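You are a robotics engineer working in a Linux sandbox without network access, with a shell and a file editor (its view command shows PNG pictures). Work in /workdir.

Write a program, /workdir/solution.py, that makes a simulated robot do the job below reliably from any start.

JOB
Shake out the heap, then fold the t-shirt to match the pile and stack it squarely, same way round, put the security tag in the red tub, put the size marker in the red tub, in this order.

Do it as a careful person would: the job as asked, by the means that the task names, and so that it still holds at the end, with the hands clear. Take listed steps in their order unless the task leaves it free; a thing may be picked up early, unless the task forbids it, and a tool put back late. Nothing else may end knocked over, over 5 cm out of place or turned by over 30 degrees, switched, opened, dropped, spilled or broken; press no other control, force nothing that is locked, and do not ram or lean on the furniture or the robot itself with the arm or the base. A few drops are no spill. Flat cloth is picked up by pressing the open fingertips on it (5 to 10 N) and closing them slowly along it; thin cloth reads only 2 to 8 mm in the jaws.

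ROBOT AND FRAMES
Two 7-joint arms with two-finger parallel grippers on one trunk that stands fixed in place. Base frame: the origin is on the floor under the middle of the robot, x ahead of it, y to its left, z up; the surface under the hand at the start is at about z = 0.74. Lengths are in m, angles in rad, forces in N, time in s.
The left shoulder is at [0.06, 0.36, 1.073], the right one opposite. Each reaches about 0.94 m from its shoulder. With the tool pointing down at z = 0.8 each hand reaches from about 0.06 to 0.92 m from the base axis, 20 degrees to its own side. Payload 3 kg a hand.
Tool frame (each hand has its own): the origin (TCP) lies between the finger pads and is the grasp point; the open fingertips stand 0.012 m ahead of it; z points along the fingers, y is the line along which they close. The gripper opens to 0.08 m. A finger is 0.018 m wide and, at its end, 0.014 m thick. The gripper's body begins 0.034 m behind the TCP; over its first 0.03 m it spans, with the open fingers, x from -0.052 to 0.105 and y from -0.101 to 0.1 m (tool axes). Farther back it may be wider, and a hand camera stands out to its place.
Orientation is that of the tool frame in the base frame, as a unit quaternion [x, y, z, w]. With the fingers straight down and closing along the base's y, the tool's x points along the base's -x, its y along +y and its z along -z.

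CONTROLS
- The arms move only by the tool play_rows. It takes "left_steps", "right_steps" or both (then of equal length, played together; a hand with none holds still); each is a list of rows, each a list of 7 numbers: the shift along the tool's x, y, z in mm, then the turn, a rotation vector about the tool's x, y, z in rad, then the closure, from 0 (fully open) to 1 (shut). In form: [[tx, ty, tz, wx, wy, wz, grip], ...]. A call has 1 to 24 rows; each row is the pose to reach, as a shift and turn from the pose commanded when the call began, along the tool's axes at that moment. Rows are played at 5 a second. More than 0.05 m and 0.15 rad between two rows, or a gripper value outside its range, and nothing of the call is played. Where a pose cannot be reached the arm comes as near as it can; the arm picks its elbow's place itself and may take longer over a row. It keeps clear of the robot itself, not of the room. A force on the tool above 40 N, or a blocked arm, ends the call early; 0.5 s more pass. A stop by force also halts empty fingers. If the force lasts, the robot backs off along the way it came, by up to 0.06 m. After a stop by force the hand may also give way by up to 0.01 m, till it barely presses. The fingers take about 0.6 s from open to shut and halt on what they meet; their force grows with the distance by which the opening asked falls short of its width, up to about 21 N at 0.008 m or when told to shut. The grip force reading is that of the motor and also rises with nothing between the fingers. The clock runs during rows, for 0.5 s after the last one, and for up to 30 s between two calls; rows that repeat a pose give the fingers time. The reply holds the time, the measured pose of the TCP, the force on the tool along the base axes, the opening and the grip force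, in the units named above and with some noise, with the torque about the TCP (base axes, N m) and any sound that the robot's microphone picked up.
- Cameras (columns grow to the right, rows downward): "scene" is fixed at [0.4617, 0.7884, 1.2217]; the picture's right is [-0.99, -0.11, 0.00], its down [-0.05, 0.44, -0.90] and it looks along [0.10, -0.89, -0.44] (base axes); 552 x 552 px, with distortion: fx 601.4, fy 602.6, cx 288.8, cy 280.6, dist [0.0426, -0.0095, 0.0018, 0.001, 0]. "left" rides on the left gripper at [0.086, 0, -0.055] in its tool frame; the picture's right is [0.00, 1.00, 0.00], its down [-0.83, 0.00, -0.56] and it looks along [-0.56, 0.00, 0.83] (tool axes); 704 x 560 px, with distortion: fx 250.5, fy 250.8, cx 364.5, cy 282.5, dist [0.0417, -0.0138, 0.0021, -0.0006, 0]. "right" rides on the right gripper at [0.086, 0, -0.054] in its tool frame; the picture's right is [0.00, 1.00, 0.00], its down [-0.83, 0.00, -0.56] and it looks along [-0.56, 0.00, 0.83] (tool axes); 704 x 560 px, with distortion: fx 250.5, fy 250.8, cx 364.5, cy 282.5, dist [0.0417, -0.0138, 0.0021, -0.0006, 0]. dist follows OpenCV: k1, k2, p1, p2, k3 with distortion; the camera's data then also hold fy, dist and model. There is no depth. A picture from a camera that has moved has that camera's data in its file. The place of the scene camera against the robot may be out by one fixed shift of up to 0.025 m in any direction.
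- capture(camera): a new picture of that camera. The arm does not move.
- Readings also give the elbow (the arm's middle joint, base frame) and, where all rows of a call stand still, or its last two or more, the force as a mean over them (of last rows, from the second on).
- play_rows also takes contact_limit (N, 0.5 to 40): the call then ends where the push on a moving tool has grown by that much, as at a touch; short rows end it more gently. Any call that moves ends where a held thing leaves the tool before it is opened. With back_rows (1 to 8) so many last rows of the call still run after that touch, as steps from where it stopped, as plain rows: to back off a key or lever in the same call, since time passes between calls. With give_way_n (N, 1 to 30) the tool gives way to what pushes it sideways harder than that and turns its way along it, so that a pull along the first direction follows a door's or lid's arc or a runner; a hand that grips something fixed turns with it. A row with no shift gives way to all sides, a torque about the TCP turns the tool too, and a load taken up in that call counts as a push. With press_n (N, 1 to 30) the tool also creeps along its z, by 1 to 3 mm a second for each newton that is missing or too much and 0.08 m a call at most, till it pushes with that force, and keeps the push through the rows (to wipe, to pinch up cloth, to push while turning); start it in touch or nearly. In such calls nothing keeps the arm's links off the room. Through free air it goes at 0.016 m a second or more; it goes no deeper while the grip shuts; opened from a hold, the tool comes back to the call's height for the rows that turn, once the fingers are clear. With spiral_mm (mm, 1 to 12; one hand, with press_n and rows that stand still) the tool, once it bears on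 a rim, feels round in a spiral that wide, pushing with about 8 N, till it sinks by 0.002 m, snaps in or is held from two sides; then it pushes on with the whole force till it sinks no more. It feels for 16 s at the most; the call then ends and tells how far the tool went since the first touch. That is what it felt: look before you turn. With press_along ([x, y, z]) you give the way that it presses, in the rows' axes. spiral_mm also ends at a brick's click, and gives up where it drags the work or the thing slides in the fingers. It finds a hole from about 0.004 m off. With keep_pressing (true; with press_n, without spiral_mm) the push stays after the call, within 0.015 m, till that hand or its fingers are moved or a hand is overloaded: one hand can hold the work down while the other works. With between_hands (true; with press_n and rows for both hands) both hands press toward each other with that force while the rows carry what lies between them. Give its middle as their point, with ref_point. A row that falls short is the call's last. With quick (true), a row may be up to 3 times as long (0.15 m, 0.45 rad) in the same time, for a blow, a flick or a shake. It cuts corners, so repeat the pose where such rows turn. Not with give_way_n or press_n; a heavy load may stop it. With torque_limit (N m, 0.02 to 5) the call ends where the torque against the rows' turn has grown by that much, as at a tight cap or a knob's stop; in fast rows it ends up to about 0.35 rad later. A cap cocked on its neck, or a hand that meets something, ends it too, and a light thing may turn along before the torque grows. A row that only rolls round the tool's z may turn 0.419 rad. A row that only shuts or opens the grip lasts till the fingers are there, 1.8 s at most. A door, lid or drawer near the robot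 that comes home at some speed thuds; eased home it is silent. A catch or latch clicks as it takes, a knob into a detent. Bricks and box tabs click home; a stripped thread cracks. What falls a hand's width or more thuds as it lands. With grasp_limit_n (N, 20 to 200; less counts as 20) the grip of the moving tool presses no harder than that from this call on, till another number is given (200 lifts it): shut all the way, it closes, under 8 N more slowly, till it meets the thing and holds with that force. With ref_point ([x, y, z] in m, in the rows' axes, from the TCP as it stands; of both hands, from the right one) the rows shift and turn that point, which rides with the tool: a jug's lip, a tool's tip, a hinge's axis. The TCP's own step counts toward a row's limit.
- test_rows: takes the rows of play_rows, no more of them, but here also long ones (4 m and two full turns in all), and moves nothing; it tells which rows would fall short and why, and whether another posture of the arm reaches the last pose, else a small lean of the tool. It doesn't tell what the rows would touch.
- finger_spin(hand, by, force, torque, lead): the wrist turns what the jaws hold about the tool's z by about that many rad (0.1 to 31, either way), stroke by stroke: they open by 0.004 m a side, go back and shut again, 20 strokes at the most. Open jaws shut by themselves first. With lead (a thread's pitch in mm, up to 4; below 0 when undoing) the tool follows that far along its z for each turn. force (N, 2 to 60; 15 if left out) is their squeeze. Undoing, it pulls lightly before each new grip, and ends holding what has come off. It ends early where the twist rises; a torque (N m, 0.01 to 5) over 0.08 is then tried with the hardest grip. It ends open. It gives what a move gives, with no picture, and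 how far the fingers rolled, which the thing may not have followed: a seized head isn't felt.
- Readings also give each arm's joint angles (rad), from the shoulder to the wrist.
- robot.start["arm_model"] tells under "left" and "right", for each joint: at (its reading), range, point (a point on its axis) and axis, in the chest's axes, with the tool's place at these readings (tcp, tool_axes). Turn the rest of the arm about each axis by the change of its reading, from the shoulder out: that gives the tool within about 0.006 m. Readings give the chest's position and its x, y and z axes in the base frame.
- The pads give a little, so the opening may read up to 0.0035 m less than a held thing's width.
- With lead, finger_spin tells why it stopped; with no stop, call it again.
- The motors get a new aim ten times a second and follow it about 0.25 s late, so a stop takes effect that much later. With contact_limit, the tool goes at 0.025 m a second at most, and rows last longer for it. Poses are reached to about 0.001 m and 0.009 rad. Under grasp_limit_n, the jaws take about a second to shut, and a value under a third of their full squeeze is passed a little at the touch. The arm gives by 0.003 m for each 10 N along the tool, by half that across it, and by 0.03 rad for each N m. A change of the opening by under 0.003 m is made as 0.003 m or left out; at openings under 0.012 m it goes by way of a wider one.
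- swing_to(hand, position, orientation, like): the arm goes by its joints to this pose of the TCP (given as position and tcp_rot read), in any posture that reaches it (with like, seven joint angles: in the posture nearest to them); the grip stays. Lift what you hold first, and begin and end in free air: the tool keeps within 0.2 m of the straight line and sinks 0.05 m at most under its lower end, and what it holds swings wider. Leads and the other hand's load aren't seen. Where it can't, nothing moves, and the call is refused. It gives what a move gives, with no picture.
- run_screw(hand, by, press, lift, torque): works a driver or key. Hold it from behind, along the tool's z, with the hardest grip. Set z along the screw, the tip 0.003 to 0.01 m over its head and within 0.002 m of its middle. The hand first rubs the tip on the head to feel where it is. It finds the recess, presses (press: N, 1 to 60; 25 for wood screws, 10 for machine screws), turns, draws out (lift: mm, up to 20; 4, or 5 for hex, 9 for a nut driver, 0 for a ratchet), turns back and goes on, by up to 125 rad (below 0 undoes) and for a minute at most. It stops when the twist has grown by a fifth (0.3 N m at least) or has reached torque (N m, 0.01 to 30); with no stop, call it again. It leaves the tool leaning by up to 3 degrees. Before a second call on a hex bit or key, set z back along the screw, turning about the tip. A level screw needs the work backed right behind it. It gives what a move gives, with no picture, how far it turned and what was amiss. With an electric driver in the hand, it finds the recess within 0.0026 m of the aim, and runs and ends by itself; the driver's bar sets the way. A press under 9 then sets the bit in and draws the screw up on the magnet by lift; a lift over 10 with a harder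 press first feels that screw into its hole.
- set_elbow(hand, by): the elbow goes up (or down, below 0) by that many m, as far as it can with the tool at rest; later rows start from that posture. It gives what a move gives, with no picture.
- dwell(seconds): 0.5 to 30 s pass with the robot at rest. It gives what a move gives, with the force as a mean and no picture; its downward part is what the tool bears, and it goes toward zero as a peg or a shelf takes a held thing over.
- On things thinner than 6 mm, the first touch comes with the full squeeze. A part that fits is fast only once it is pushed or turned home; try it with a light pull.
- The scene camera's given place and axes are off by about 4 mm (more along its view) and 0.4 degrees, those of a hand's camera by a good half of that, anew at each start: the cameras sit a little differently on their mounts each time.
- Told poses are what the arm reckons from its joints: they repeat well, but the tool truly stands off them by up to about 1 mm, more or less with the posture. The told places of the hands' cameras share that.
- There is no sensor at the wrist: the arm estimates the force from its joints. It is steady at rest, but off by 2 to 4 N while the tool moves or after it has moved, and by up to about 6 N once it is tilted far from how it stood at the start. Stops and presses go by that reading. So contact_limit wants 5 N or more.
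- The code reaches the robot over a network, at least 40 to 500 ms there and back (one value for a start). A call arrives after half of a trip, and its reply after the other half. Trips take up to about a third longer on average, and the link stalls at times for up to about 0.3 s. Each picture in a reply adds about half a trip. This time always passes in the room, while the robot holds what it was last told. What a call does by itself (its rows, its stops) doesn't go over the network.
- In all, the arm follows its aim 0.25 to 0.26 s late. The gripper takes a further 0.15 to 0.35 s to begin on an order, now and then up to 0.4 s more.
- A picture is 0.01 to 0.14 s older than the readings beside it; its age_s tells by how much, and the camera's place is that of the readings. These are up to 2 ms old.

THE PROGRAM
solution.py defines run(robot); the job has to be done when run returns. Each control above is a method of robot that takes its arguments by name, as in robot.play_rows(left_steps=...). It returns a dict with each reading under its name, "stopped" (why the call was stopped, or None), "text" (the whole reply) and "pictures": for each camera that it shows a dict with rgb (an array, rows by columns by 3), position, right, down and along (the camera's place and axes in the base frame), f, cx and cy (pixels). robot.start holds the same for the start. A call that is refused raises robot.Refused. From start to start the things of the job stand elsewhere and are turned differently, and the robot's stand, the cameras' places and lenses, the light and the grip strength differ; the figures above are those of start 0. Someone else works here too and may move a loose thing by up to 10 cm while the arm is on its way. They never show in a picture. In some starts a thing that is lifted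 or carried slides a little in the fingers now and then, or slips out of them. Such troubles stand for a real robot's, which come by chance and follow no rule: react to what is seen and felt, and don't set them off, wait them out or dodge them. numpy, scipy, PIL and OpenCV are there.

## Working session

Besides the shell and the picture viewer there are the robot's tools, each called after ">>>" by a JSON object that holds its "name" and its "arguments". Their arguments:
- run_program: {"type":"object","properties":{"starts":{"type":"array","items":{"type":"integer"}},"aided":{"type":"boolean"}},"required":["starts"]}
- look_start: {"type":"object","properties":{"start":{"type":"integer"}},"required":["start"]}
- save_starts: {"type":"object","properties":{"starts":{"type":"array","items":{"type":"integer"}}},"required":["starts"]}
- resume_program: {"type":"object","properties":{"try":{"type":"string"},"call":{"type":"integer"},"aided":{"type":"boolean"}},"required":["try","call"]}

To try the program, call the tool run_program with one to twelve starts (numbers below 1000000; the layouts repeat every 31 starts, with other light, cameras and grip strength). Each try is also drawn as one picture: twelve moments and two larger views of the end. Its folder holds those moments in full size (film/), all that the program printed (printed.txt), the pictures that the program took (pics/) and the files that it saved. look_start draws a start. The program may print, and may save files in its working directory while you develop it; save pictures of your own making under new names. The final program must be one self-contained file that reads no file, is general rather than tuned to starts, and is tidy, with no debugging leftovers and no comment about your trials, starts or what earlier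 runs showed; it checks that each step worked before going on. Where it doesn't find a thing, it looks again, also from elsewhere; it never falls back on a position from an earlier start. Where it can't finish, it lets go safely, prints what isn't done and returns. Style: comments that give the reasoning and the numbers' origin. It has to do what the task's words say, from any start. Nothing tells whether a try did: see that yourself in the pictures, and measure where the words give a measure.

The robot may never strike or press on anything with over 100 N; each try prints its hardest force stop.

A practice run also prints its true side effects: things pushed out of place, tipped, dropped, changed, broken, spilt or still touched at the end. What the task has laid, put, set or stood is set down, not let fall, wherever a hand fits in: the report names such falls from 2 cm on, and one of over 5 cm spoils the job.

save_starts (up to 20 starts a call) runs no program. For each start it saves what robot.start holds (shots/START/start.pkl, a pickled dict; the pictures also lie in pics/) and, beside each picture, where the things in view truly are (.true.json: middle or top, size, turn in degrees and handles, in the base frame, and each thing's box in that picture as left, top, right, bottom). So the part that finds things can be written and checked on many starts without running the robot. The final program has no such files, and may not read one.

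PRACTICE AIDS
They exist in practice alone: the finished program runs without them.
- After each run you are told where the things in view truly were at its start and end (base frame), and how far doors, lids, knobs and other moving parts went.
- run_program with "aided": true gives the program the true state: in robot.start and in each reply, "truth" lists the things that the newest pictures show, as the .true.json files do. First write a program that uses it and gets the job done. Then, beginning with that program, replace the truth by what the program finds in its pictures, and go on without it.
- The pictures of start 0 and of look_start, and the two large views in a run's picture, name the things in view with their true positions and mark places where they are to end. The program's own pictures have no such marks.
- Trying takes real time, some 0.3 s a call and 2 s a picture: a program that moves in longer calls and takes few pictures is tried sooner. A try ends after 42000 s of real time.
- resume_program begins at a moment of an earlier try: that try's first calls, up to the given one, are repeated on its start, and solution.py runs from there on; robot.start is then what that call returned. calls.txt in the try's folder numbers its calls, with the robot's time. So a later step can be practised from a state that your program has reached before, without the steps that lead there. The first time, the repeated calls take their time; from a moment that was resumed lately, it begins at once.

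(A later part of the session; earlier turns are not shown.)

```bash
cd /workdir && cat src/c_job.py
```

```text
HEM_HOLD = 0.296
PACKET_HOLD = 0.12
OVERHANG = 0.05


def swung(point, angle):
    pivot = SHOULDER["right"][:2]
    return pivot + turn(angle * UP)[:2, :2] @ (np.array(point) - pivot)


class Line:
    def __init__(self, far, direction, swing, drift=0.0, skew=0.0):
        self.far = swung(far, swing)
        self.inward = heading(direction + swing)
        self.across = left_of(-self.inward)
        self.drift, self.skew = drift, skew

    def point(self, run, width=0.0):
        between = heading(bearing(self.across) + np.interp(run, (0.22, 0.43), (0, self.skew)))
        return self.far + run * (self.inward + self.drift * self.across) + width * between


def fit_hem(cloth):
    return Fit(cloth, hem_template, np.arange(-1.0, 0.25, 0.04), 0.03)


class Job:
    def __init__(self, robot):
        self.arms = Arms(robot)
        self.pile = None
        self.left_turn = 0.0
        self.set_edge(NOMINAL_EDGE)

    def set_edge(self, edge):
        self.edge = edge
        swing = -max(edge - NOMINAL_EDGE - 0.005, 0) / 0.72
        self.station = swung([0.445, 0.40], swing)
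        self.wide_line = Line([0.665, 0.24], 2.741, swing, drift=0.08)
        self.hem_line = Line([0.70, 0.25], 2.678, swing / 2, skew=0.3)

    # ---- looking ----

    def picture_from(self, position, lean=-0.25):
        here = self.arms.position("left")
        rise = [(at(here, max(here[2], 0.85)),)] * int(here[2] < 0.85)
        self.arms.move(left=rise + [(position, reaching("left", position, tool(0, lean)), OPEN, 0.1)])
        return self.arms.look("left")

    def survey(self, y=0.55):
        return Cloth(self.picture_from(np.array([0.66, y, 1.12])), self.pile, self.edge)

    def locate_pile(self):
        guesses = [self.pile.centre] if self.pile else []
        for guess in guesses + [np.array([0.58, y]) for y in (0.1, 0.25, -0.05)]:
            for _ in range(2):
                picture = self.picture_from(at(guess + [0.07, 0], 1.07))
                pile = find_pile(picture)
                if pile is None:
                    break
                if length(pile.centre - guess) < 0.04:
                    self.pile = pile
                    log("pile", pile.centre.round(3), round(bearing(pile.along), 3), round(pile.long, 3), round(pile.wide, 3), T_pile())  #dev
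                    return picture
                guess = pile.centre
        raise Mishap("the pile was not found")

    def pile_left(self):
        return self.pile.corners()[:, 1].max()

    # ---- single moves ----

    def park_right(self):
        self.arms.swing("right", [0.45, -0.28, 1.05], FINGERS_DOWN, [0, 0, 0, 2.2, 0, 0.95, 0])

    def ready_right(self, angle=0.65):
        position = at(SHOULDER["right"][:2] + 0.66 * heading(angle), 0.99)
        self.arms.swing("right", position, stretched_right(position, 0.6), [angle - 0.1, 0.6, 0, 1.8, -0.3, 0.3, -2.7])

    def pinch(self, hand, xy, rot, gap, floor=TABLE_Z):
        arms, grip, back = self.arms, opening(gap), -rot[:, 2]
        edge = 0.009 * np.sign(np.round(rot[2, 0], 2)) * rot[:, 0]
        touch = at(xy, floor + 0.004) + 0.012 * back + edge
        arms.move(**{hand: [(touch + 0.1 * back, rot, grip, 0.1), (touch + 0.025 * back,),
                            (touch + 0.003 * back, None, None, 0.012)]})
        here = arms.position(hand)
        arms.play({hand: [(here, rot, grip)] * 4 + [(here, rot, SHUT)]}, press_n=7,
                  press_along=list(map(float, rot.T @ -UP)))
        log("pinch", hand[0], T_what(xy), f"g{arms.gap(hand) * 1000:.1f}")  #dev
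        if DRY: return True  #dev
        return 0.001 < arms.gap(hand) < 0.02

    def pinch_left(self, xy, closing, gap=0.04, later=0.0, travel=(0, 0)):
        yaw = left_yaw(xy, closing, later)
        self.left_turn = yaw + later
        return self.pinch("left", xy, left_tool(yaw, at(xy, 0.755), at(xy + travel, 0.768)), gap)

    def right_can_pinch(self, xy):
        body = xy + np.array([[0.072, -0.08], [0.0, -0.045]])
        return (0.79 < length(xy - SHOULDER["right"][:2]) < 0.866 and length(xy - self.station) < 0.12
                and xy[0] > self.edge + 0.008 and self.pile.outside(body).min() > 0.012)

    def pinch_right(self, xy, gap):
        lean = np.interp(length(xy - SHOULDER["right"][:2]), (0.8, 0.86), (0.3, 0.6))
        return self.pinch("right", xy, stretched_right(at(xy, 0), lean), gap)

    def stroke(self, xy, shift, spin=0.0, gap=0.03, closing=None, floor=TABLE_Z):
        arms, grip = self.arms, opening(gap)
        yaw = left_yaw(xy, left_of(shift) if closing is None else closing, spin)
        rot = left_tool(yaw, at(xy, 0.755), at(xy + shift, 0.755))
        arms.move(left=[(at(xy, 0.85), rot, grip, 0.1), (at(xy, floor + 0.035),),
                        (at(xy, floor + 0.019), None, None, 0.012)])
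        z = arms.position("left")[2]
        shares = [0] * 3 + list(np.linspace(0, 1, int(max(length(shift) / 0.015, abs(spin) / 0.05)) + 2)) + [1]
        arms.play({"left": [(at(xy + k * shift, z), turn(k * spin * UP) @ rot, grip) for k in shares]},
                  press_n=7, press_along=list(map(float, rot.T @ -UP)))
        log("stroke", xy.round(2), shift.round(2), round(spin, 2))  #dev

    def pinch_outline(self, choose, cloth=None, hold=None):
        """Pinch, with the left hand, the point of the outline that `choose` picks."""
        for attempt in range(4):
            cloth = cloth or self.survey()
            point = choose(cloth)
            inward = cloth.inward(point)
            if point[0] < self.edge + 0.004 and attempt < 2:
                on_table = cloth.points[cloth.points[:, 0] > self.edge + 0.03]
                if len(on_table):
                    self.stroke(on_table[length(on_table - point).argmin()], np.array([0.08, 0.0]))
                    cloth = None
                    continue
            if length(point - self.arms.position("right")[:2]) < 0.2:
                raise Mishap("the place to pinch is too near the other hand")
            later = 0.0
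            if hold is not None:
                later = wrap(bearing(hold) - bearing(point - self.arms.position("right")[:2]))
            if self.pinch_left(point + (0.014 + 0.004 * attempt) * inward, inward, later=later):
                return point
            self.arms.move(left=[(None, None, 0.4)])
            cloth = None
        raise Mishap("the cloth could not be pinched")

    def shake(self, xy, drop):
        top = at(xy, TABLE_Z + drop + 0.04)
        rot = reaching("left", top + 0.02 * UP, tool(-0.6))
        here = self.arms.position("left")
        self.arms.move(left=[(at(here, max(here[2], 0.9)), None, None, 0.05), (top, rot, None, 0.08)])
        self.arms.play({"left": [(top + dz * UP, rot, SHUT) for dz in (-0.1, -0.1, 0.02, 0.02, -0.1, -0.1, 0, 0, 0, 0)]},
                       quick=True)
        self.check_hold("left")

    def check_hold(self, *hands):
        if DRY: return  #dev
        for hand in hands:
            if self.arms.gap(hand) < 0.0008:
                raise Mishap(f"the shirt slipped from the {hand} hand")

    def shake_and_trail(self, drop):
        start = np.array([0.56, min(self.pile_left() + 0.06, 0.3)])
        way = unit(np.array([0.1, 1.0]))
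        self.shake(start, drop)
        end = at(start + (drop + 0.07) * way, 0.77)
        self.arms.move(left=[(at(start + 0.11 * way, TABLE_Z + drop - 0.02),),
                             (end - at(0.03 * way, 0), reaching("left", end, tool(-0.6)), None, 0.06), (end,),
                             (None, None, 0.35)])
        return end[:2]

    def hand_over(self):
        arms = self.arms
        meet = np.array([0.55, 0.36, 0.975])
        out = unit(meet[:2] - SHOULDER["right"][:2])
        giving, taking = tool(bearing(out) - np.pi, 0.9), stretched_right(meet, 1.1)
        grasp = meet + 0.018 * giving[:, 2] - 0.016 * UP + 0.004 * taking[:, 2]
        back = -at(out, 0)
        arms.move(left=[(meet, giving, None, 0.05), (None,)],
                  right=[(grasp + 0.2 * back + 0.03 * UP, taking, 0.2, 0.05), (grasp + 0.1 * back, None, None, 0.1)])
        arms.move(right=[(grasp + 0.04 * back,), (grasp, None, None, 0.02), (None, None, SHUT)])
        log("handover", f"g{arms.gap('right') * 1000:.1f}")  #dev
        self.check_hold("right")
        arms.move(left=[(None, None, 0.4)])
        arms.move(left=[(meet - 0.07 * giving[:, 2],), ([0.63, 0.56, 1.1], tool(-1.0), OPEN, 0.1)])

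    def move_right(self, position, pace=0.03):
        position = np.array(position)
        self.arms.move(right=[(position, stretched_right(position), None, pace)])

    # ---- the shirt between both hands ----

    def pair_pose(self, line, run, z, width):
        right, left = at(line.point(run), z), at(line.point(run, width), z)
        return (right, stretched_right(right), SHUT), (left, reaching("left", left, tool(self.left_turn)), SHUT)

    def pair_to(self, line, width, *stops, pace=0.045):
        poses = [self.pair_pose(line, run, z, width) for run, z in stops]
        self.arms.move(right=[(*right, pace) for right, _ in poses], left=[(*left, pace) for _, left in poses])

    def lift_pair(self, width):
        arms = self.arms
        right, left = self.pair_pose(self.hem_line, 0.22, 1.19, width)
        lifted = {hand: at(arms.position(hand), max(arms.position(hand)[2], 0.88)) for hand in SHOULDER}
        arms.move(right=[(lifted["right"], None, None, 0.06), (*right, 0.06)],
                  left=[(lifted["left"], None, None, 0.06), (*left, 0.06)])
        self.check_hold("left", "right")

    def pull_taut(self):
        """Lift the shirt by both hands and part them till it is taut. Returns the width to hold it at."""
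        arms = self.arms
        apart = lambda: length(arms.position("left") - arms.position("right"))
        start = np.clip(apart() - 0.04, 0.22, 0.35)
        self.lift_pair(start)
        if DRY: return 0.41  #dev
        widths = np.arange(start + 0.006, 0.42, 0.006)
        arms.play({"left": [self.pair_pose(self.hem_line, 0.22, 1.19, w)[1] for w in widths]}, contact_limit=5)
        log("taut", round(start, 2), round(apart(), 3), "stop" * bool(arms.state["stopped"]))  #dev
        self.check_hold("left", "right")
        return max(0.22, apart() - (0.03 if arms.state["stopped"] else 0.005))

    def lay(self, line, width, runs, heights):
        shares = np.linspace(0, 1, 14)[1:]
        self.pair_to(line, width, *[(np.interp(k, (0, 1), runs), np.interp(k ** 1.25, (0, 1), heights)) for k in shares],
                     pace=0.048)

    def release(self, **wipes):
        arms = self.arms
        arms.move(**{hand: [(None, None, 0.72)] for hand in wipes})
        ends = {hand: arms.position(hand) + at(wipe, 0) for hand, wipe in wipes.items()}
        arms.move(**{hand: [(end, None, None, 0.012), (end - 0.09 * arms.rotation(hand)[:, 2],)]
                     for hand, end in ends.items()})

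    def put_down_left(self, wipe):
        here = self.arms.position("left")
        rot = reaching("left", at(here, 0.77), tool(self.left_turn))
        self.arms.move(left=[(at(here, 0.768 + 0.1 * np.hypot(*rot[:2, 2])), rot, None, 0.03)])
        self.release(left=wipe)

    def drop_right(self):
        arms = self.arms
        arms.move(right=[(None, None, 0.4)])
        here = arms.position("right")
        back = here - 0.05 * arms.rotation("right")[:, 2]
        clear = at(here[:2] - 0.13 * unit((here - SHOULDER["right"])[:2]), 0.95)
        arms.move(right=[(back, None, None, 0.03), (clear, stretched_right(clear, 0.25), None, 0.07)])
        self.ready_right()

    def lay_by_hem(self):
        line, width = self.hem_line, HEM_HOLD
        self.lift_pair(width)
        self.pair_to(line, width, *[(0.44, 1.19)] * 4, (0.43, 1.05))
        self.lay(line, width, (0.43, 0.012), (1.05, 0.802))
        self.check_hold("left", "right")
        lowest = 0.78 if self.pile_left() < 0.22 else 0.802
        right, _ = self.pair_pose(line, 0.012, lowest, width)
        _, left = self.pair_pose(line, 0.0, 0.768, width)
        self.arms.move(right=[(*right, 0.02)], left=[(*left, 0.02)])
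        self.release(left=-0.025 * line.inward, right=0.025 * heading(-0.9))
        self.move_right([0.55, 0.05, 0.98], 0.07)
        self.park_right()

    def lay_wide(self):
        line, width = self.wide_line, self.pull_taut()
        self.pair_to(line, width, (0.34, 1.19), (0.34, 1.19), (0.34, 1.19), (0.33, 1.10))
        self.lay(line, width, (0.33, 0.0), (1.10, 0.83))
        self.put_down_left(0.02 * line.across)
        return width

    # ---- step 1: shake out and open out ----

    def lift_heap(self):
        for z in (0.812, 0.79, 0.77):
            picture = self.picture_from(np.array([0.72, self.pile.centre[1] + 0.3, 1.1]))
            centre = Cloth(picture, self.pile, self.edge, 0.785).points.mean(0)
            log("heap", centre.round(3), T_shirt())  #dev
            self.arms.move(left=[(at(centre, 0.9), reaching("left", at(centre, 0.9), tool()), 0.3, 0.1),
                                 (at(centre, z), None, None, 0.03), (None, None, SHUT)])
            if self.arms.gap("left") > 0.001:
                return
            self.arms.move(left=[(None, None, 0.3)])
        raise Mishap("the heap could not be gripped")

    def pinch_diagonal(self):
        self.shake(np.array([0.62, 0.7]), 0.5)
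        self.ready_right(1.0)
        self.hand_over()
        self.move_right([0.54, 0.28, 0.93])
        held = self.arms.position("right")[:2]
        self.pinch_outline(lambda cloth: cloth.best(length(cloth.outline - held) - 0.1 * cloth.cover
                                                    - (cloth.outline[:, 1] < 0.45)), None, self.hem_line.across)

    def open_out(self):
        line = self.wide_line
        for _ in range(4):
            T_cap()  #dev
            self.pinch_diagonal()
            for second_lay in (False, True):
                width = self.lay_wide()
                cloth = self.survey()
                across, depth = (cloth.points - line.far) @ line.across, (cloth.points - line.far) @ line.inward
                right, left = (depth[abs(across - a) < 0.03].max(initial=0) for a in (0.08, width - 0.08))
                misfit = fit_hem(cloth).misfit
                log("wide area", round(cloth.area, 3), "depths", round(right, 2), round(left, 2), "hem", round(misfit, 3))  #dev
                if misfit < 0.023 and min(right, left) > 0.15:
                    return self.drop_right()
                if second_lay or right > left + 0.025:
                    break
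                self.pinch_outline(lambda cloth: cloth.corner(line.inward + 0.9 * line.across), cloth, self.hem_line.across)
            self.drop_right()
            self.park_right()
            self.pinch_outline(lambda cloth: cloth.corner(line.inward - 0.5 * line.across))
        raise Mishap("the shirt did not open out")

    def take_hem(self):
        for _ in range(6):
            cloth = self.survey()
            fit = fit_hem(cloth)
            right, left = (cloth.corner(side * fit.side - fit.up, fit.point(0, 0.15 * side)) for side in (-1, 1))
< truncated lines 315-332 >
...5 * (up + across), shift)
        else:
            raise Mishap("the right hem corner could not be pinched")
        later = wrap(bearing(self.hem_line.across) - bearing(across))
        for inset in (0.013, 0.02):
            if self.pinch_left(left + inset * up - 0.012 * across, up, 0.036, later):
                return
            self.release(left=np.zeros(2))
        raise Mishap("the left hem corner could not be pinched")

    def front_is_up(self, fit):
        neck = fit.point(0.395)
        front, back = neck_seams(self.picture_from(at(neck + [0.04, 0], 0.92)), neck, fit.up)
        log("seams", round(front, 3), round(back, 3), T_face())  #dev
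        return front > 0.04

    # ---- step 2: fold ----

    def fitted(self):
        cloth = self.survey(0.5)
        fit = Fit(cloth, shirt_template, np.pi + np.arange(-0.7, 0.4, 0.025), 0.22)
        log("fit", round(fit.misfit, 3), fit.point(0.415).round(3), round(wrap(bearing(fit.up) - np.pi), 2), "area", round(cloth.area, 3))  #dev
        if fit.misfit > 0.27:
            raise Mishap("the shirt does not lie flat")
        return cloth, fit

    def draw_onto_table(self):
        turned = 0
        for _ in range(4):
            cloth, fit = self.fitted()
            overhang = (self.edge + NOMINAL_EDGE) / 2 - min(fit.point(0.393, 0.133)[0], fit.point(0.415)[0])
            crowding = 0.036 - min(self.pile.outside(fit.point(*corner)) for corner in ((0.24, 0.193), (0.333, 0.24)))
            if overhang > 0.005 + 0.01 * turned:
                spin = min((overhang + 0.008) / 0.28, 0.22)
                self.stroke(fit.point(0.04, -0.03), -spin * (0.33 * fit.side + 0.15 * fit.up), spin, FULL_GAP, fit.side)
                turned += 1
            elif crowding > 0.008:
                self.stroke(fit.point(0.29, -0.13), np.array([0.01, crowding + 0.005]), 0, FULL_GAP, fit.up)
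            else:
                break
        else:
            cloth, fit = self.fitted()
        if fit.misfit > 0.16:
            raise Mishap("the shirt does not lie flat")
        return cloth, fit

    def carry_over(self, travel, height, low):
        start = self.arms.position("left")
        angles = np.linspace(0, np.pi, max(7, int(length(travel) / 0.018)))[1:]
        self.arms.move(left=[(at(start[:2] + travel * (1 - np.cos(a)) / 2,
                                 np.interp(a, (0, np.pi), (start[2], low)) + height * np.sin(a)),) for a in angles])
        self.check_hold("left")

    def carry_edge(self, edge, out, travel, height, low=0.768):
        for inset in (0.014, 0.019, 0.024):
            if self.pinch_left(edge - inset * out, out, 0.03, travel=travel):
                break
            self.release(left=np.zeros(2))
        else:
            raise Mishap("an edge could not be pinched")
        self.carry_over(travel, height, low)
        self.release(left=min(0.045, 0.4 * length(travel) + 0.01) * unit(travel))

    def pull_sleeves_out(self, cloth, fit):
        for sign in (1, -1):
            up, side = fit.local(cloth.outline)
            shoulder = (sign * side)[abs(up - 0.36) < 0.005].max(initial=0)
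            tip = cloth.best(np.where(up > 0.15, sign * side, 0))
            log("shoulder", sign, round(shoulder, 3), np.round(fit.local(tip), 2))  #dev
            if 0.1 < shoulder < 0.16 and sign * fit.local(tip)[1] > 0.18:
                self.carry_edge(tip, -cloth.inward(tip), fit.point(0.335, sign * 0.235) - tip, 0.015)
                cloth, fit = self.fitted()
        return cloth, fit

    def fold_sides(self, cloth, fit):
        half, hem_middle = STRIP_HALF, 0.0
        for sign, low in ((1, 0.768), (-1, 0.779)):
            out = sign * fit.side
            up, side = fit.local(cloth.points)
            cuff = cloth.points[np.argmax(np.where((up > 0.275) & (up < 0.32), sign * side, 0))]
            depth = sign * fit.local(cuff)[1] - half
            if depth < 0.045:
                raise Mishap("a sleeve is not where it should be")
            self.carry_edge(cuff, out, 0.1 * depth * fit.up - (2 * depth - 0.047) * out, 0.55 * depth - 0.006, low)
            cloth = self.survey(0.5)
            up, side = fit.local(cloth.outline)
            corner = cloth.best(np.where(up < 0.12, sign * side - 0.3 * up, -1))
            if sign * (fit.local(corner)[1] - hem_middle) > STRIP_HALF + 0.028:
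                log("corner", np.round(fit.local(corner), 3))  #dev
                hem = up[abs(side - sign * 0.04) < 0.015].min(initial=0.06)
                goal = fit.point(hem + 0.008, hem_middle + sign * 0.068)
                self.carry_edge(corner, unit(out - 0.4 * fit.up), goal - corner, 0.04, 0.771)
                cloth = self.survey(0.5)
                up, side = fit.local(cloth.outline)
            log("profile", sign, round(depth, 3), [int(1000 * (sign * side)[abs(up - h) < 0.015].max(initial=-0.1)) for h in (0.03, 0.1, 0.2, 0.28, 0.33, 0.38)])  #dev
            edge = (sign * side)[(up > 0.25) & (up < 0.38)].max(initial=0)
            if edge > 0.14:
                raise Mishap("a sleeve did not fold in")
            half = np.clip(2 * STRIP_HALF + 0.002 - edge, 0.06, 0.1)
            hem_middle = side[up < 0.08].max(initial=0) - STRIP_HALF
        return cloth

    def fold_hem_up(self, cloth):
        fit = Fit(cloth, strip_template, np.pi + np.arange(-0.7, 0.5, 0.03), 0.35)
        up, side = fit.local(cloth.points)
        end = up < up.min() + 0.05
        middle = (side[end].min() + side[end].max()) / 2
        hem = up[abs(side - middle) < 0.05].min()
        log("strip", round(fit.misfit, 3), "w", [int(1000 * np.ptp(side[abs(up - h) < 0.01])) for h in (hem + 0.03, 0.2, 0.3, 0.36)], "hem", round(hem, 3), round(middle, 3))  #dev
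        if fit.misfit > 0.06 or hem > 0.05:
            raise Mishap("the folded sides do not make a straight strip")
        for inset, least in ((0.042, 0.003), (0.018, 0.001), (0.03, 0.001)):
            spot = fit.point(hem + inset, middle)
            if self.pinch_left(spot, fit.up):
                if self.arms.gap("left") > least:
                    break
                self.carry_over(0.015 * fit.up, 0.005, 0.766)
            self.release(left=np.zeros(2))
            self.survey(0.5)  #dev
        else:
            raise Mishap("the hem could not be pinched")
        travel = fit.point(0.38 - inset) - spot
        self.carry_over(travel, 0.36 * length(travel), 0.78)
        self.release(left=(inset + 0.02) * fit.up)

    # ---- step 3: stack ----

    def push_to_edge(self):
        goal_y, size = max(0.455, self.pile_left() + 0.125), None
        for _ in range(6):
            picture = self.picture_from(np.array([self.edge + 0.14, goal_y, 1.03]))
            self.set_edge(find_edge(picture, self.edge, 0.015))
            cloth = Cloth(picture, self.pile, self.edge, TABLE_Z + 0.012)
            fit = Fit(cloth, packet_template, np.pi + np.arange(-0.7, 0.5, 0.02), PACKET_LENGTH / 2)
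            up, side = fit.local(cloth.points)
            held = abs(abs(side) - PACKET_HOLD / 2) < 0.015
            if fit.misfit > 0.15 or not held.any():
                raise Mishap("the folds have come undone")
            fold, top = np.percentile(up[held], (1, 99))
            size = size or top - fold
            end, skew = fit.point(fold + size), wrap(bearing(fit.up) - np.pi)
            goal = np.array([self.edge - OVERHANG, goal_y])
            log("packet", round(fit.misfit, 3), "skew", round(skew, 2), "size", round(top - fold, 3), round(np.ptp(side), 3), "off", (end - goal).round(3), "edge", round(self.edge, 3))  #dev
            if abs(skew) < 0.07 and abs(end[0] - goal[0]) < 0.008 and abs(end[1] - goal[1]) < 0.015:
                return end, skew, fit.point(fold)[0] - self.edge
            contact = end - 0.115 * fit.up
            self.stroke(contact, goal + [0.115, 0] - contact, -skew, FULL_GAP, fit.side, TABLE_Z + 0.008)
        raise Mishap("the folded shirt could not be slid to the table's edge")

    def packet_pose(self, hand, xy, z, yaw=0.0, pitch=0.0, apart=PACKET_HOLD):
        return at(xy + SIDE[hand] * apart / 2 * left_of(heading(yaw)), z), splayed(hand, yaw, pitch)

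    def carry_packet(self, grip, *stops):
        self.arms.move(**{hand: [(*self.packet_pose(hand, *stop[:4]), grip, stop[4]) for stop in stops] for hand in SIDE})

    def take_packet(self, end):
        arms = self.arms

        def at_edge(inward, z, pace=0.012):
            return np.array([self.edge + inward, end[1]]), z, 0.0, 1.0, pace

        arms.move(left=[([0.55, 0.6, 1.05], tool(-0.8), OPEN, 0.1)])
        for hand, like in (("right", [1.75, 1.1, -0.7, 1.4, -0.8, 0.2, 0.65]), ("left", [-2.15, 1.25, 0.85, 2.65, -0.3, -0.1, -3.0])):
            for inward, z, apart in ((-0.05, 0.86, 0.22), (-0.03, 0.88, 0.2), (-0.01, 0.86, 0.28), (0.02, 0.9, 0.24), (-0.04, 0.83, 0.18)):
                try:
                    arms.swing(hand, *self.packet_pose(hand, *at_edge(inward, z)[:4], apart), like)
                    break
                except Mishap:
                    log("refused", hand)  #dev
                    continue
            else:
                raise Mishap(f"the {hand} arm found no way to the table's edge")
        self.carry_packet(OPEN, at_edge(-0.055, 0.84, 0.03), at_edge(-0.055, 0.8, 0.03), at_edge(-0.049, 0.764, 0.02))
        arms.look("left")  #dev
        self.carry_packet(OPEN, at_edge(-0.03, 0.749), at_edge(-0.015, 0.751), at_edge(0.001, 0.765), at_edge(0.002, 0.785),
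                          at_edge(0.016, 0.799))
        arms.look("left")  #dev
        arms.move(**{hand: [(None, None, SHUT)] for hand in SIDE})
        log("packet gaps", arms.gap("left"), arms.gap("right"))  #dev
        self.check_hold("left", "right")

    def lay_on_pile(self, end, skew, drop):
        arms, pile = self.arms, self.pile
        start = np.array([self.edge, end[1]])
        landing = 0.01 - (drop + OVERHANG + 0.005) / 2

        def over_pile(along, above, pace=0.02):
            return pile.centre + along * pile.along, PILE_TOP + above, bearing(pile.along) - skew, 0.0, pace

        self.carry_packet(SHUT, (start + [0.03, -0.01], 0.86, 0.0, 0.65, 0.02), (start + [0.04, -0.04], 0.95, 0.0, 0.3, 0.02),
                          (start + [0.04, -0.08], 1.03, 0.0, 0.1, 0.03), *[over_pile(landing, 0.265, 0.03)] * 3)
        self.check_hold("left", "right")
        T_snap(arms, "hang")  #dev
        arc = [np.array([landing, 0.012]) + (drop - 0.014 - 0.014 * share) * heading(np.pi / 2 - 1.39 * share)
               for share in np.linspace(0, 1, 7)]
        self.carry_packet(SHUT, *[over_pile(*point) for point in arc])
        T_snap(arms, "laid")  #dev
        along, above = arc[-1]
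        self.carry_packet(opening(0.036), over_pile(along, above))
        self.carry_packet(opening(0.036), over_pile(along + 0.085, 0.033, 0.012), over_pile(along + 0.085, 0.13, 0.04))
        arms.move(right=[(arms.position("right") + [-0.08, -0.12, 0.06],)])
        self.park_right()
        self.home_left()

    def check_stack(self):
        pile = self.pile
        picture = self.picture_from(at(pile.centre + [0.07, 0], 1.07))
        view = TopView(picture, pile.centre, (0.2, 0.2), PILE_TOP + 0.005)
        blobs = view.blobs(view.blue(), 0.02)
        if not blobs:
            raise Mishap("the pile is not where it was")
        points = view.xy[blobs[0]]
        box, beyond = Box(points), pile.outside(points).max()
        neck = pile.centre + 0.07 * pile.along
        front, back = neck_seams(self.picture_from(at(neck + [0.04, 0], 0.97)), neck, pile.along, PILE_TOP + 0.015)
        log("stack", round(beyond, 3), round(box.long, 3), round(box.wide, 3), round(len(points) * view.cell ** 2 / box.long / box.wide, 2), "seam", round(front, 3))  #dev
        self.arms.move(left=[([0.6, 0.6, 1.15], None, None, 0.1)])  #dev
        T_snap(self.arms, "end")  #dev
        if beyond > 0.028 or front < 0.03:
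            raise Mishap("the shirt does not lie neatly on the pile")

    def lift_off_pile(self):
        for along in (0.03, 0.0, 0.06):
            if self.pinch("left", self.pile.centre + along * self.pile.along, tool(-0.6), 0.05, PILE_TOP + 0.008):
                self.arms.move(left=[(at(self.arms.position("left"), 1.1), None, None, 0.03)])
                return self.shake_and_trail(0.42)
            self.release(left=np.zeros(2))

    def home_left(self):
        self.arms.swing("left", [0.66, 0.4, 1.12], tool(0, -0.25), [-0.05, 0.4, 0, 1.4, 0, 1.6, -0.05])

    def let_go(self):
        arms = self.arms
        holding = [hand for hand in SHOULDER if arms.grip[hand] > 0.9 and arms.gap(hand) > 0.0008]
        if len(holding) == 2:
            arms.move(right=[(None, None, 0.3)])
        for hand in SHOULDER:
            if hand not in holding[:1]:
                arms.move(**{hand: [(None, None, 0.3), (at(arms.position(hand), max(arms.position(hand)[2], 0.93)),)]})
        if holding == ["right"]:
            arms.move(left=[([0.6, 0.75, 1.1], tool(-0.6), None, 0.08)])
            for position in (at(arms.position("right"), 1.2), [0.5, 0.43, 1.2], [0.5, 0.43, 1.0], [0.55, 0.36, 0.83]):
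                self.move_right(position, 0.045)
            self.release(right=np.zeros(2))
        self.park_right()
        if "left" in holding:
            self.shake_and_trail(0.5)
        self.home_left()

    def lay_face_down(self, released):
        self.pinch_outline(lambda cloth: cloth.best(-cloth.cover - (length(cloth.outline - released) < 0.1)))
        for _ in range(3):
            self.open_out()
            self.take_hem()
            self.lay_by_hem()
            cloth, fit = self.draw_onto_table()
            if not self.front_is_up(fit) or ANYFACE and not (VARIANT(self) and T_now() < 140):
                return self.pull_sleeves_out(cloth, fit)
            self.pinch_outline(lambda cloth: cloth.corner(0.3 * fit.up - fit.side), cloth)
        raise Mishap("the shirt does not come to lie on its front")

    def fold_and_stack(self):
        on_pile = False
        for attempt in range(ATTEMPTS):
            try:
                released = np.zeros(2)
                if attempt == 0:
                    self.lift_heap()
                    released = self.shake_and_trail(0.36)
                else:
                    self.let_go()
                    if on_pile:
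                        self.lift_off_pile()
                        on_pile = False
                    self.locate_pile()
                self.fold_hem_up(self.fold_sides(*self.lay_face_down(released)))
                self.locate_pile()
                end, skew, drop = self.push_to_edge()
                self.take_packet(end)
                self.lay_on_pile(end, skew, drop)
                on_pile = True
                self.check_stack()
                return True
            except Mishap as mishap:
                log("MISHAP", mishap)  #dev
        return False
```

```bash
cd /workdir && sed -n 310,336p src/c_job.py; cat src/a_base.py
```

```text
    def take_hem(self):
        for _ in range(6):
            cloth = self.survey()
            fit = fit_hem(cloth)
            right, left = (cloth.corner(side * fit.side - fit.up, fit.point(0, 0.15 * side)) for side in (-1, 1))
            log("hem", round(fit.misfit, 3), right.round(3), left.round(3))  #dev
            if fit.misfit > 0.06:
                raise Mishap("the hem does not lie free")
            across = unit(left - right)
            up = -left_of(across)
            spot = right + 0.013 * up + 0.012 * across
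            shift = self.station - spot
            if self.right_can_pinch(spot):
                if self.pinch_right(spot, 0.036):
                    break
                self.release(right=np.zeros(2))
                self.ready_right()
            elif shift @ across > 0.015 and spot[0] > self.edge + 0.008:
                self.stroke(left + 0.025 * (up - across), (shift @ across + 0.005) * across)
            elif shift @ up > 0:
                self.stroke(right + 0.07 * up + 0.03 * across, shift + 0.01 * up)
            else:
                self.stroke(right + 0.025 * (up + across), shift)
        else:
            raise Mishap("the right hem corner could not be pinched")
        later = wrap(bearing(self.hem_line.across) - bearing(across))
        for inset in (0.013, 0.02):
import numpy as np
import cv2
from scipy.spatial.transform import Rotation

TABLE_Z = 0.74
NOMINAL_EDGE = 0.42
PILE_TOP = TABLE_Z + 0.042
TUB_RIM = TABLE_Z + 0.045
SHOULDER = {"left": np.array([0.06, 0.36, 1.073]), "right": np.array([0.06, -0.36, 1.073])}
SIDE = {"left": 1, "right": -1}
FINGERS_DOWN = np.diag([-1.0, 1.0, -1.0])
FULL_GAP = 0.08
TAG, MARKER = "security tag", "size marker"
OPEN, SHUT = 0.0, 1.0
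UP = np.array([0.0, 0.0, 1.0])


class Mishap(Exception):
    """A step did not work; the text says what was seen or felt."""


def turn(vector):
    return Rotation.from_rotvec(vector).as_matrix()


def heading(angle):
    return np.array([np.cos(angle), np.sin(angle)])


def bearing(vector):
    return np.arctan2(vector[1], vector[0])


def left_of(direction):
    return np.array([-direction[1], direction[0]])


def wrap(angle):
    return (angle + np.pi) % (2 * np.pi) - np.pi


def length(vector):
    return np.linalg.norm(vector, axis=-1)


def unit(vector):
    return vector / length(vector)


def at(xy, z):
    return np.array([xy[0], xy[1], z])


def opening(gap):
    return 1 - gap / FULL_GAP


def tool(yaw=0.0, lean=0.0):
    return turn([0, 0, yaw]) @ turn([0, -lean, 0]) @ FINGERS_DOWN


def wrist_span(hand, position, rot):
    flange = position - 0.207 * rot[:, 2] - SHOULDER[hand]
    along = flange @ rot[:, 2]
    return np.hypot(length(flange - along * rot[:, 2]) - 0.088, along)


def reaching(hand, position, rot):
    out = unit((position - SHOULDER[hand])[:2])
    for lean in np.arange(0, 1.01, 0.05):
        leaned = turn(lean * np.array([out[1], -out[0], 0])) @ rot
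        if wrist_span(hand, position, leaned) < 0.68:
            break
    return leaned


def stretched_right(position, lean=None):
    if lean is None:
        lean = np.interp(position[2], [0.76, 0.8, 1.15], [0.65, 0.7, 1.15])
    return tool(bearing(position[:2] - SHOULDER["right"][:2]) + np.pi, -lean)


def splayed(hand, yaw, pitch):
    side = SIDE[hand]
    return turn([0, 0, yaw]) @ turn([0, -pitch, 0]) @ turn([-0.35 * side, 0, 0]) @ tool(-side * np.pi / 2)


def left_tool(yaw, *places):
    outward = np.sign(heading(yaw) @ (places[0][:2] - SHOULDER["left"][:2]))
    for lean in (0, 0.12, 0.24, 0.34):
        if max(wrist_span("left", place, tool(yaw, outward * lean)) for place in places) < 0.706:
            break
    return tool(yaw, outward * lean)


def left_yaw(xy, closing, later=0.0):
    middle = bearing(xy - SHOULDER["left"][:2]) - 0.78
    choices = bearing(closing) - np.pi / 2 + np.pi * np.arange(-3, 4)
    return min(choices, key=lambda yaw: max(abs(yaw - middle), abs(yaw + later + 0.7)))


def right_can_turn(position, yaw):
    return abs(wrap(yaw - bearing(position - SHOULDER["right"]) - 0.78)) < 2.5


def hand_outline(position, rot, gap):
    body = [(x, y, z) for x in np.linspace(-0.052, 0.105, 9) for y in np.linspace(-0.1, 0.1, 11) for z in (-0.034, -0.064)]
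    fingers = [(x, side * (gap / 2 + thick), z) for x in (-0.009, 0.009) for side in (-1, 1)
               for thick, z in ((0, 0.012), (0.014, 0.012), (0.02, -0.015))]
    return position + np.array(body + fingers) @ rot.T


def clearance(points, obstacles):
    return min(np.maximum(box.outside(points[:, :2]), points[:, 2] - top).min() for box, top in obstacles)


class Arms:
    def __init__(self, robot):
        self.robot = robot
        self.state = dict(robot.start)
        self.grip = {hand: float(np.clip(opening(self.gap(hand)), 0, 1)) for hand in SHOULDER}

    def position(self, hand):
        return np.array(self.state[hand + "_position"], float)

    def rotation(self, hand):
        return Rotation.from_quat(self.state[hand + "_tcp_rot"]).as_matrix()

    def gap(self, hand):
        return self.state[hand + "_finger_gap"]

    def call(self, control, **arguments):
        try:
            reply = getattr(self.robot, control)(**arguments)
        except self.robot.Refused as refusal:
            raise Mishap(f"{control} was refused: {refusal}")
        self.state.update(reply)
        return reply

    def look(self, camera):
        return self.call("capture", camera=camera)["pictures"][camera]

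    def swing(self, hand, position, rot, like):
        self.call("swing_to", hand=hand, position=list(map(float, position)),
                  orientation=list(map(float, Rotation.from_matrix(rot).as_quat())), like=like)

    def subdivided(self, poses, scale):
        last = {hand: (self.position(hand), self.rotation(hand)) for hand in poses}
        tracks = {hand: [] for hand in poses}
        for row in zip(*poses.values()):
            spins = {h: Rotation.from_matrix(last[h][1].T @ r).as_rotvec() for h, (_, r, _) in zip(poses, row)}
            size = max(max(length(p - last[h][0]) / 0.0495, length(spins[h]) / 0.145)
                       for h, (p, _, _) in zip(poses, row))
            parts = max(1, int(np.ceil(size / scale)))
            for hand, (p, r, g) in zip(poses, row):
                p0, r0 = last[hand]
                tracks[hand] += [(p0 + (p - p0) * k / parts, r0 @ turn(spins[hand] * k / parts), g)
                                 for k in range(1, parts + 1)]
                last[hand] = (p, r)
        return tracks

    def play(self, poses, **options):
        poses = self.subdivided(poses, 3 if options.get("quick") else 1)
        for first in range(0, len(next(iter(poses.values()))), 24):
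            parts = {hand: track[first:first + 24] for hand, track in poses.items()}
            steps = {}
            for hand, part in parts.items():
                p0, r0 = self.position(hand), self.rotation(hand)
                steps[hand + "_steps"] = [
                    [*map(float, 1000 * r0.T @ (p - p0)),
                     *map(float, Rotation.from_matrix(r0.T @ r).as_rotvec()), float(g)] for p, r, g in part]
                self.grip[hand] = part[-1][2]
            stopped = self.call("play_rows", **steps, **options)["stopped"]
            if stopped and "contact_limit" in options:
                return
            if stopped:
                raise Mishap(stopped)
            for hand, part in parts.items():
                p, r, _ = part[-1]
                askew = Rotation.from_matrix(r.T @ self.rotation(hand)).magnitude()
                if "press_n" not in options and (length(p - self.position(hand)) > 0.025 or askew > 0.2):
                    raise Mishap(f"the {hand} hand fell short")

    def move(self, **routes):
        now = {hand: (self.position(hand), self.rotation(hand), self.grip[hand]) for hand in routes}
        tracks = {hand: [] for hand in routes}
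        quick = False
        for leg in zip(*routes.values()):
            goals, rows = {}, 1
            for hand, stop in zip(routes, leg):
                p, r, g, pace = (list(stop) + [None] * 4)[:4]
                p0, r0, g0 = now[hand]
                p = p0 if p is None else np.asarray(p, float)
                r = r0 if r is None else r
                pace = pace or 0.045
                quick |= pace > 0.048
                spin = Rotation.from_matrix(r0.T @ r).as_rotvec()
                goals[hand] = (p, r, g0 if g is None else g, spin)
                rows = max(rows, int(np.ceil(length(p - p0) / pace)),
                           int(np.ceil(length(spin) / max(0.13, 2.9 * pace))))
            for hand, (p, r, g, spin) in goals.items():
                p0, r0, _ = now[hand]
                tracks[hand] += [(p0 + (p - p0) * k / rows, r0 @ turn(spin * k / rows), g)
                                 for k in range(1, rows + 1)]
                now[hand] = (p, r, g)
        self.play(tracks, **({"quick": True} if quick else {}))
```

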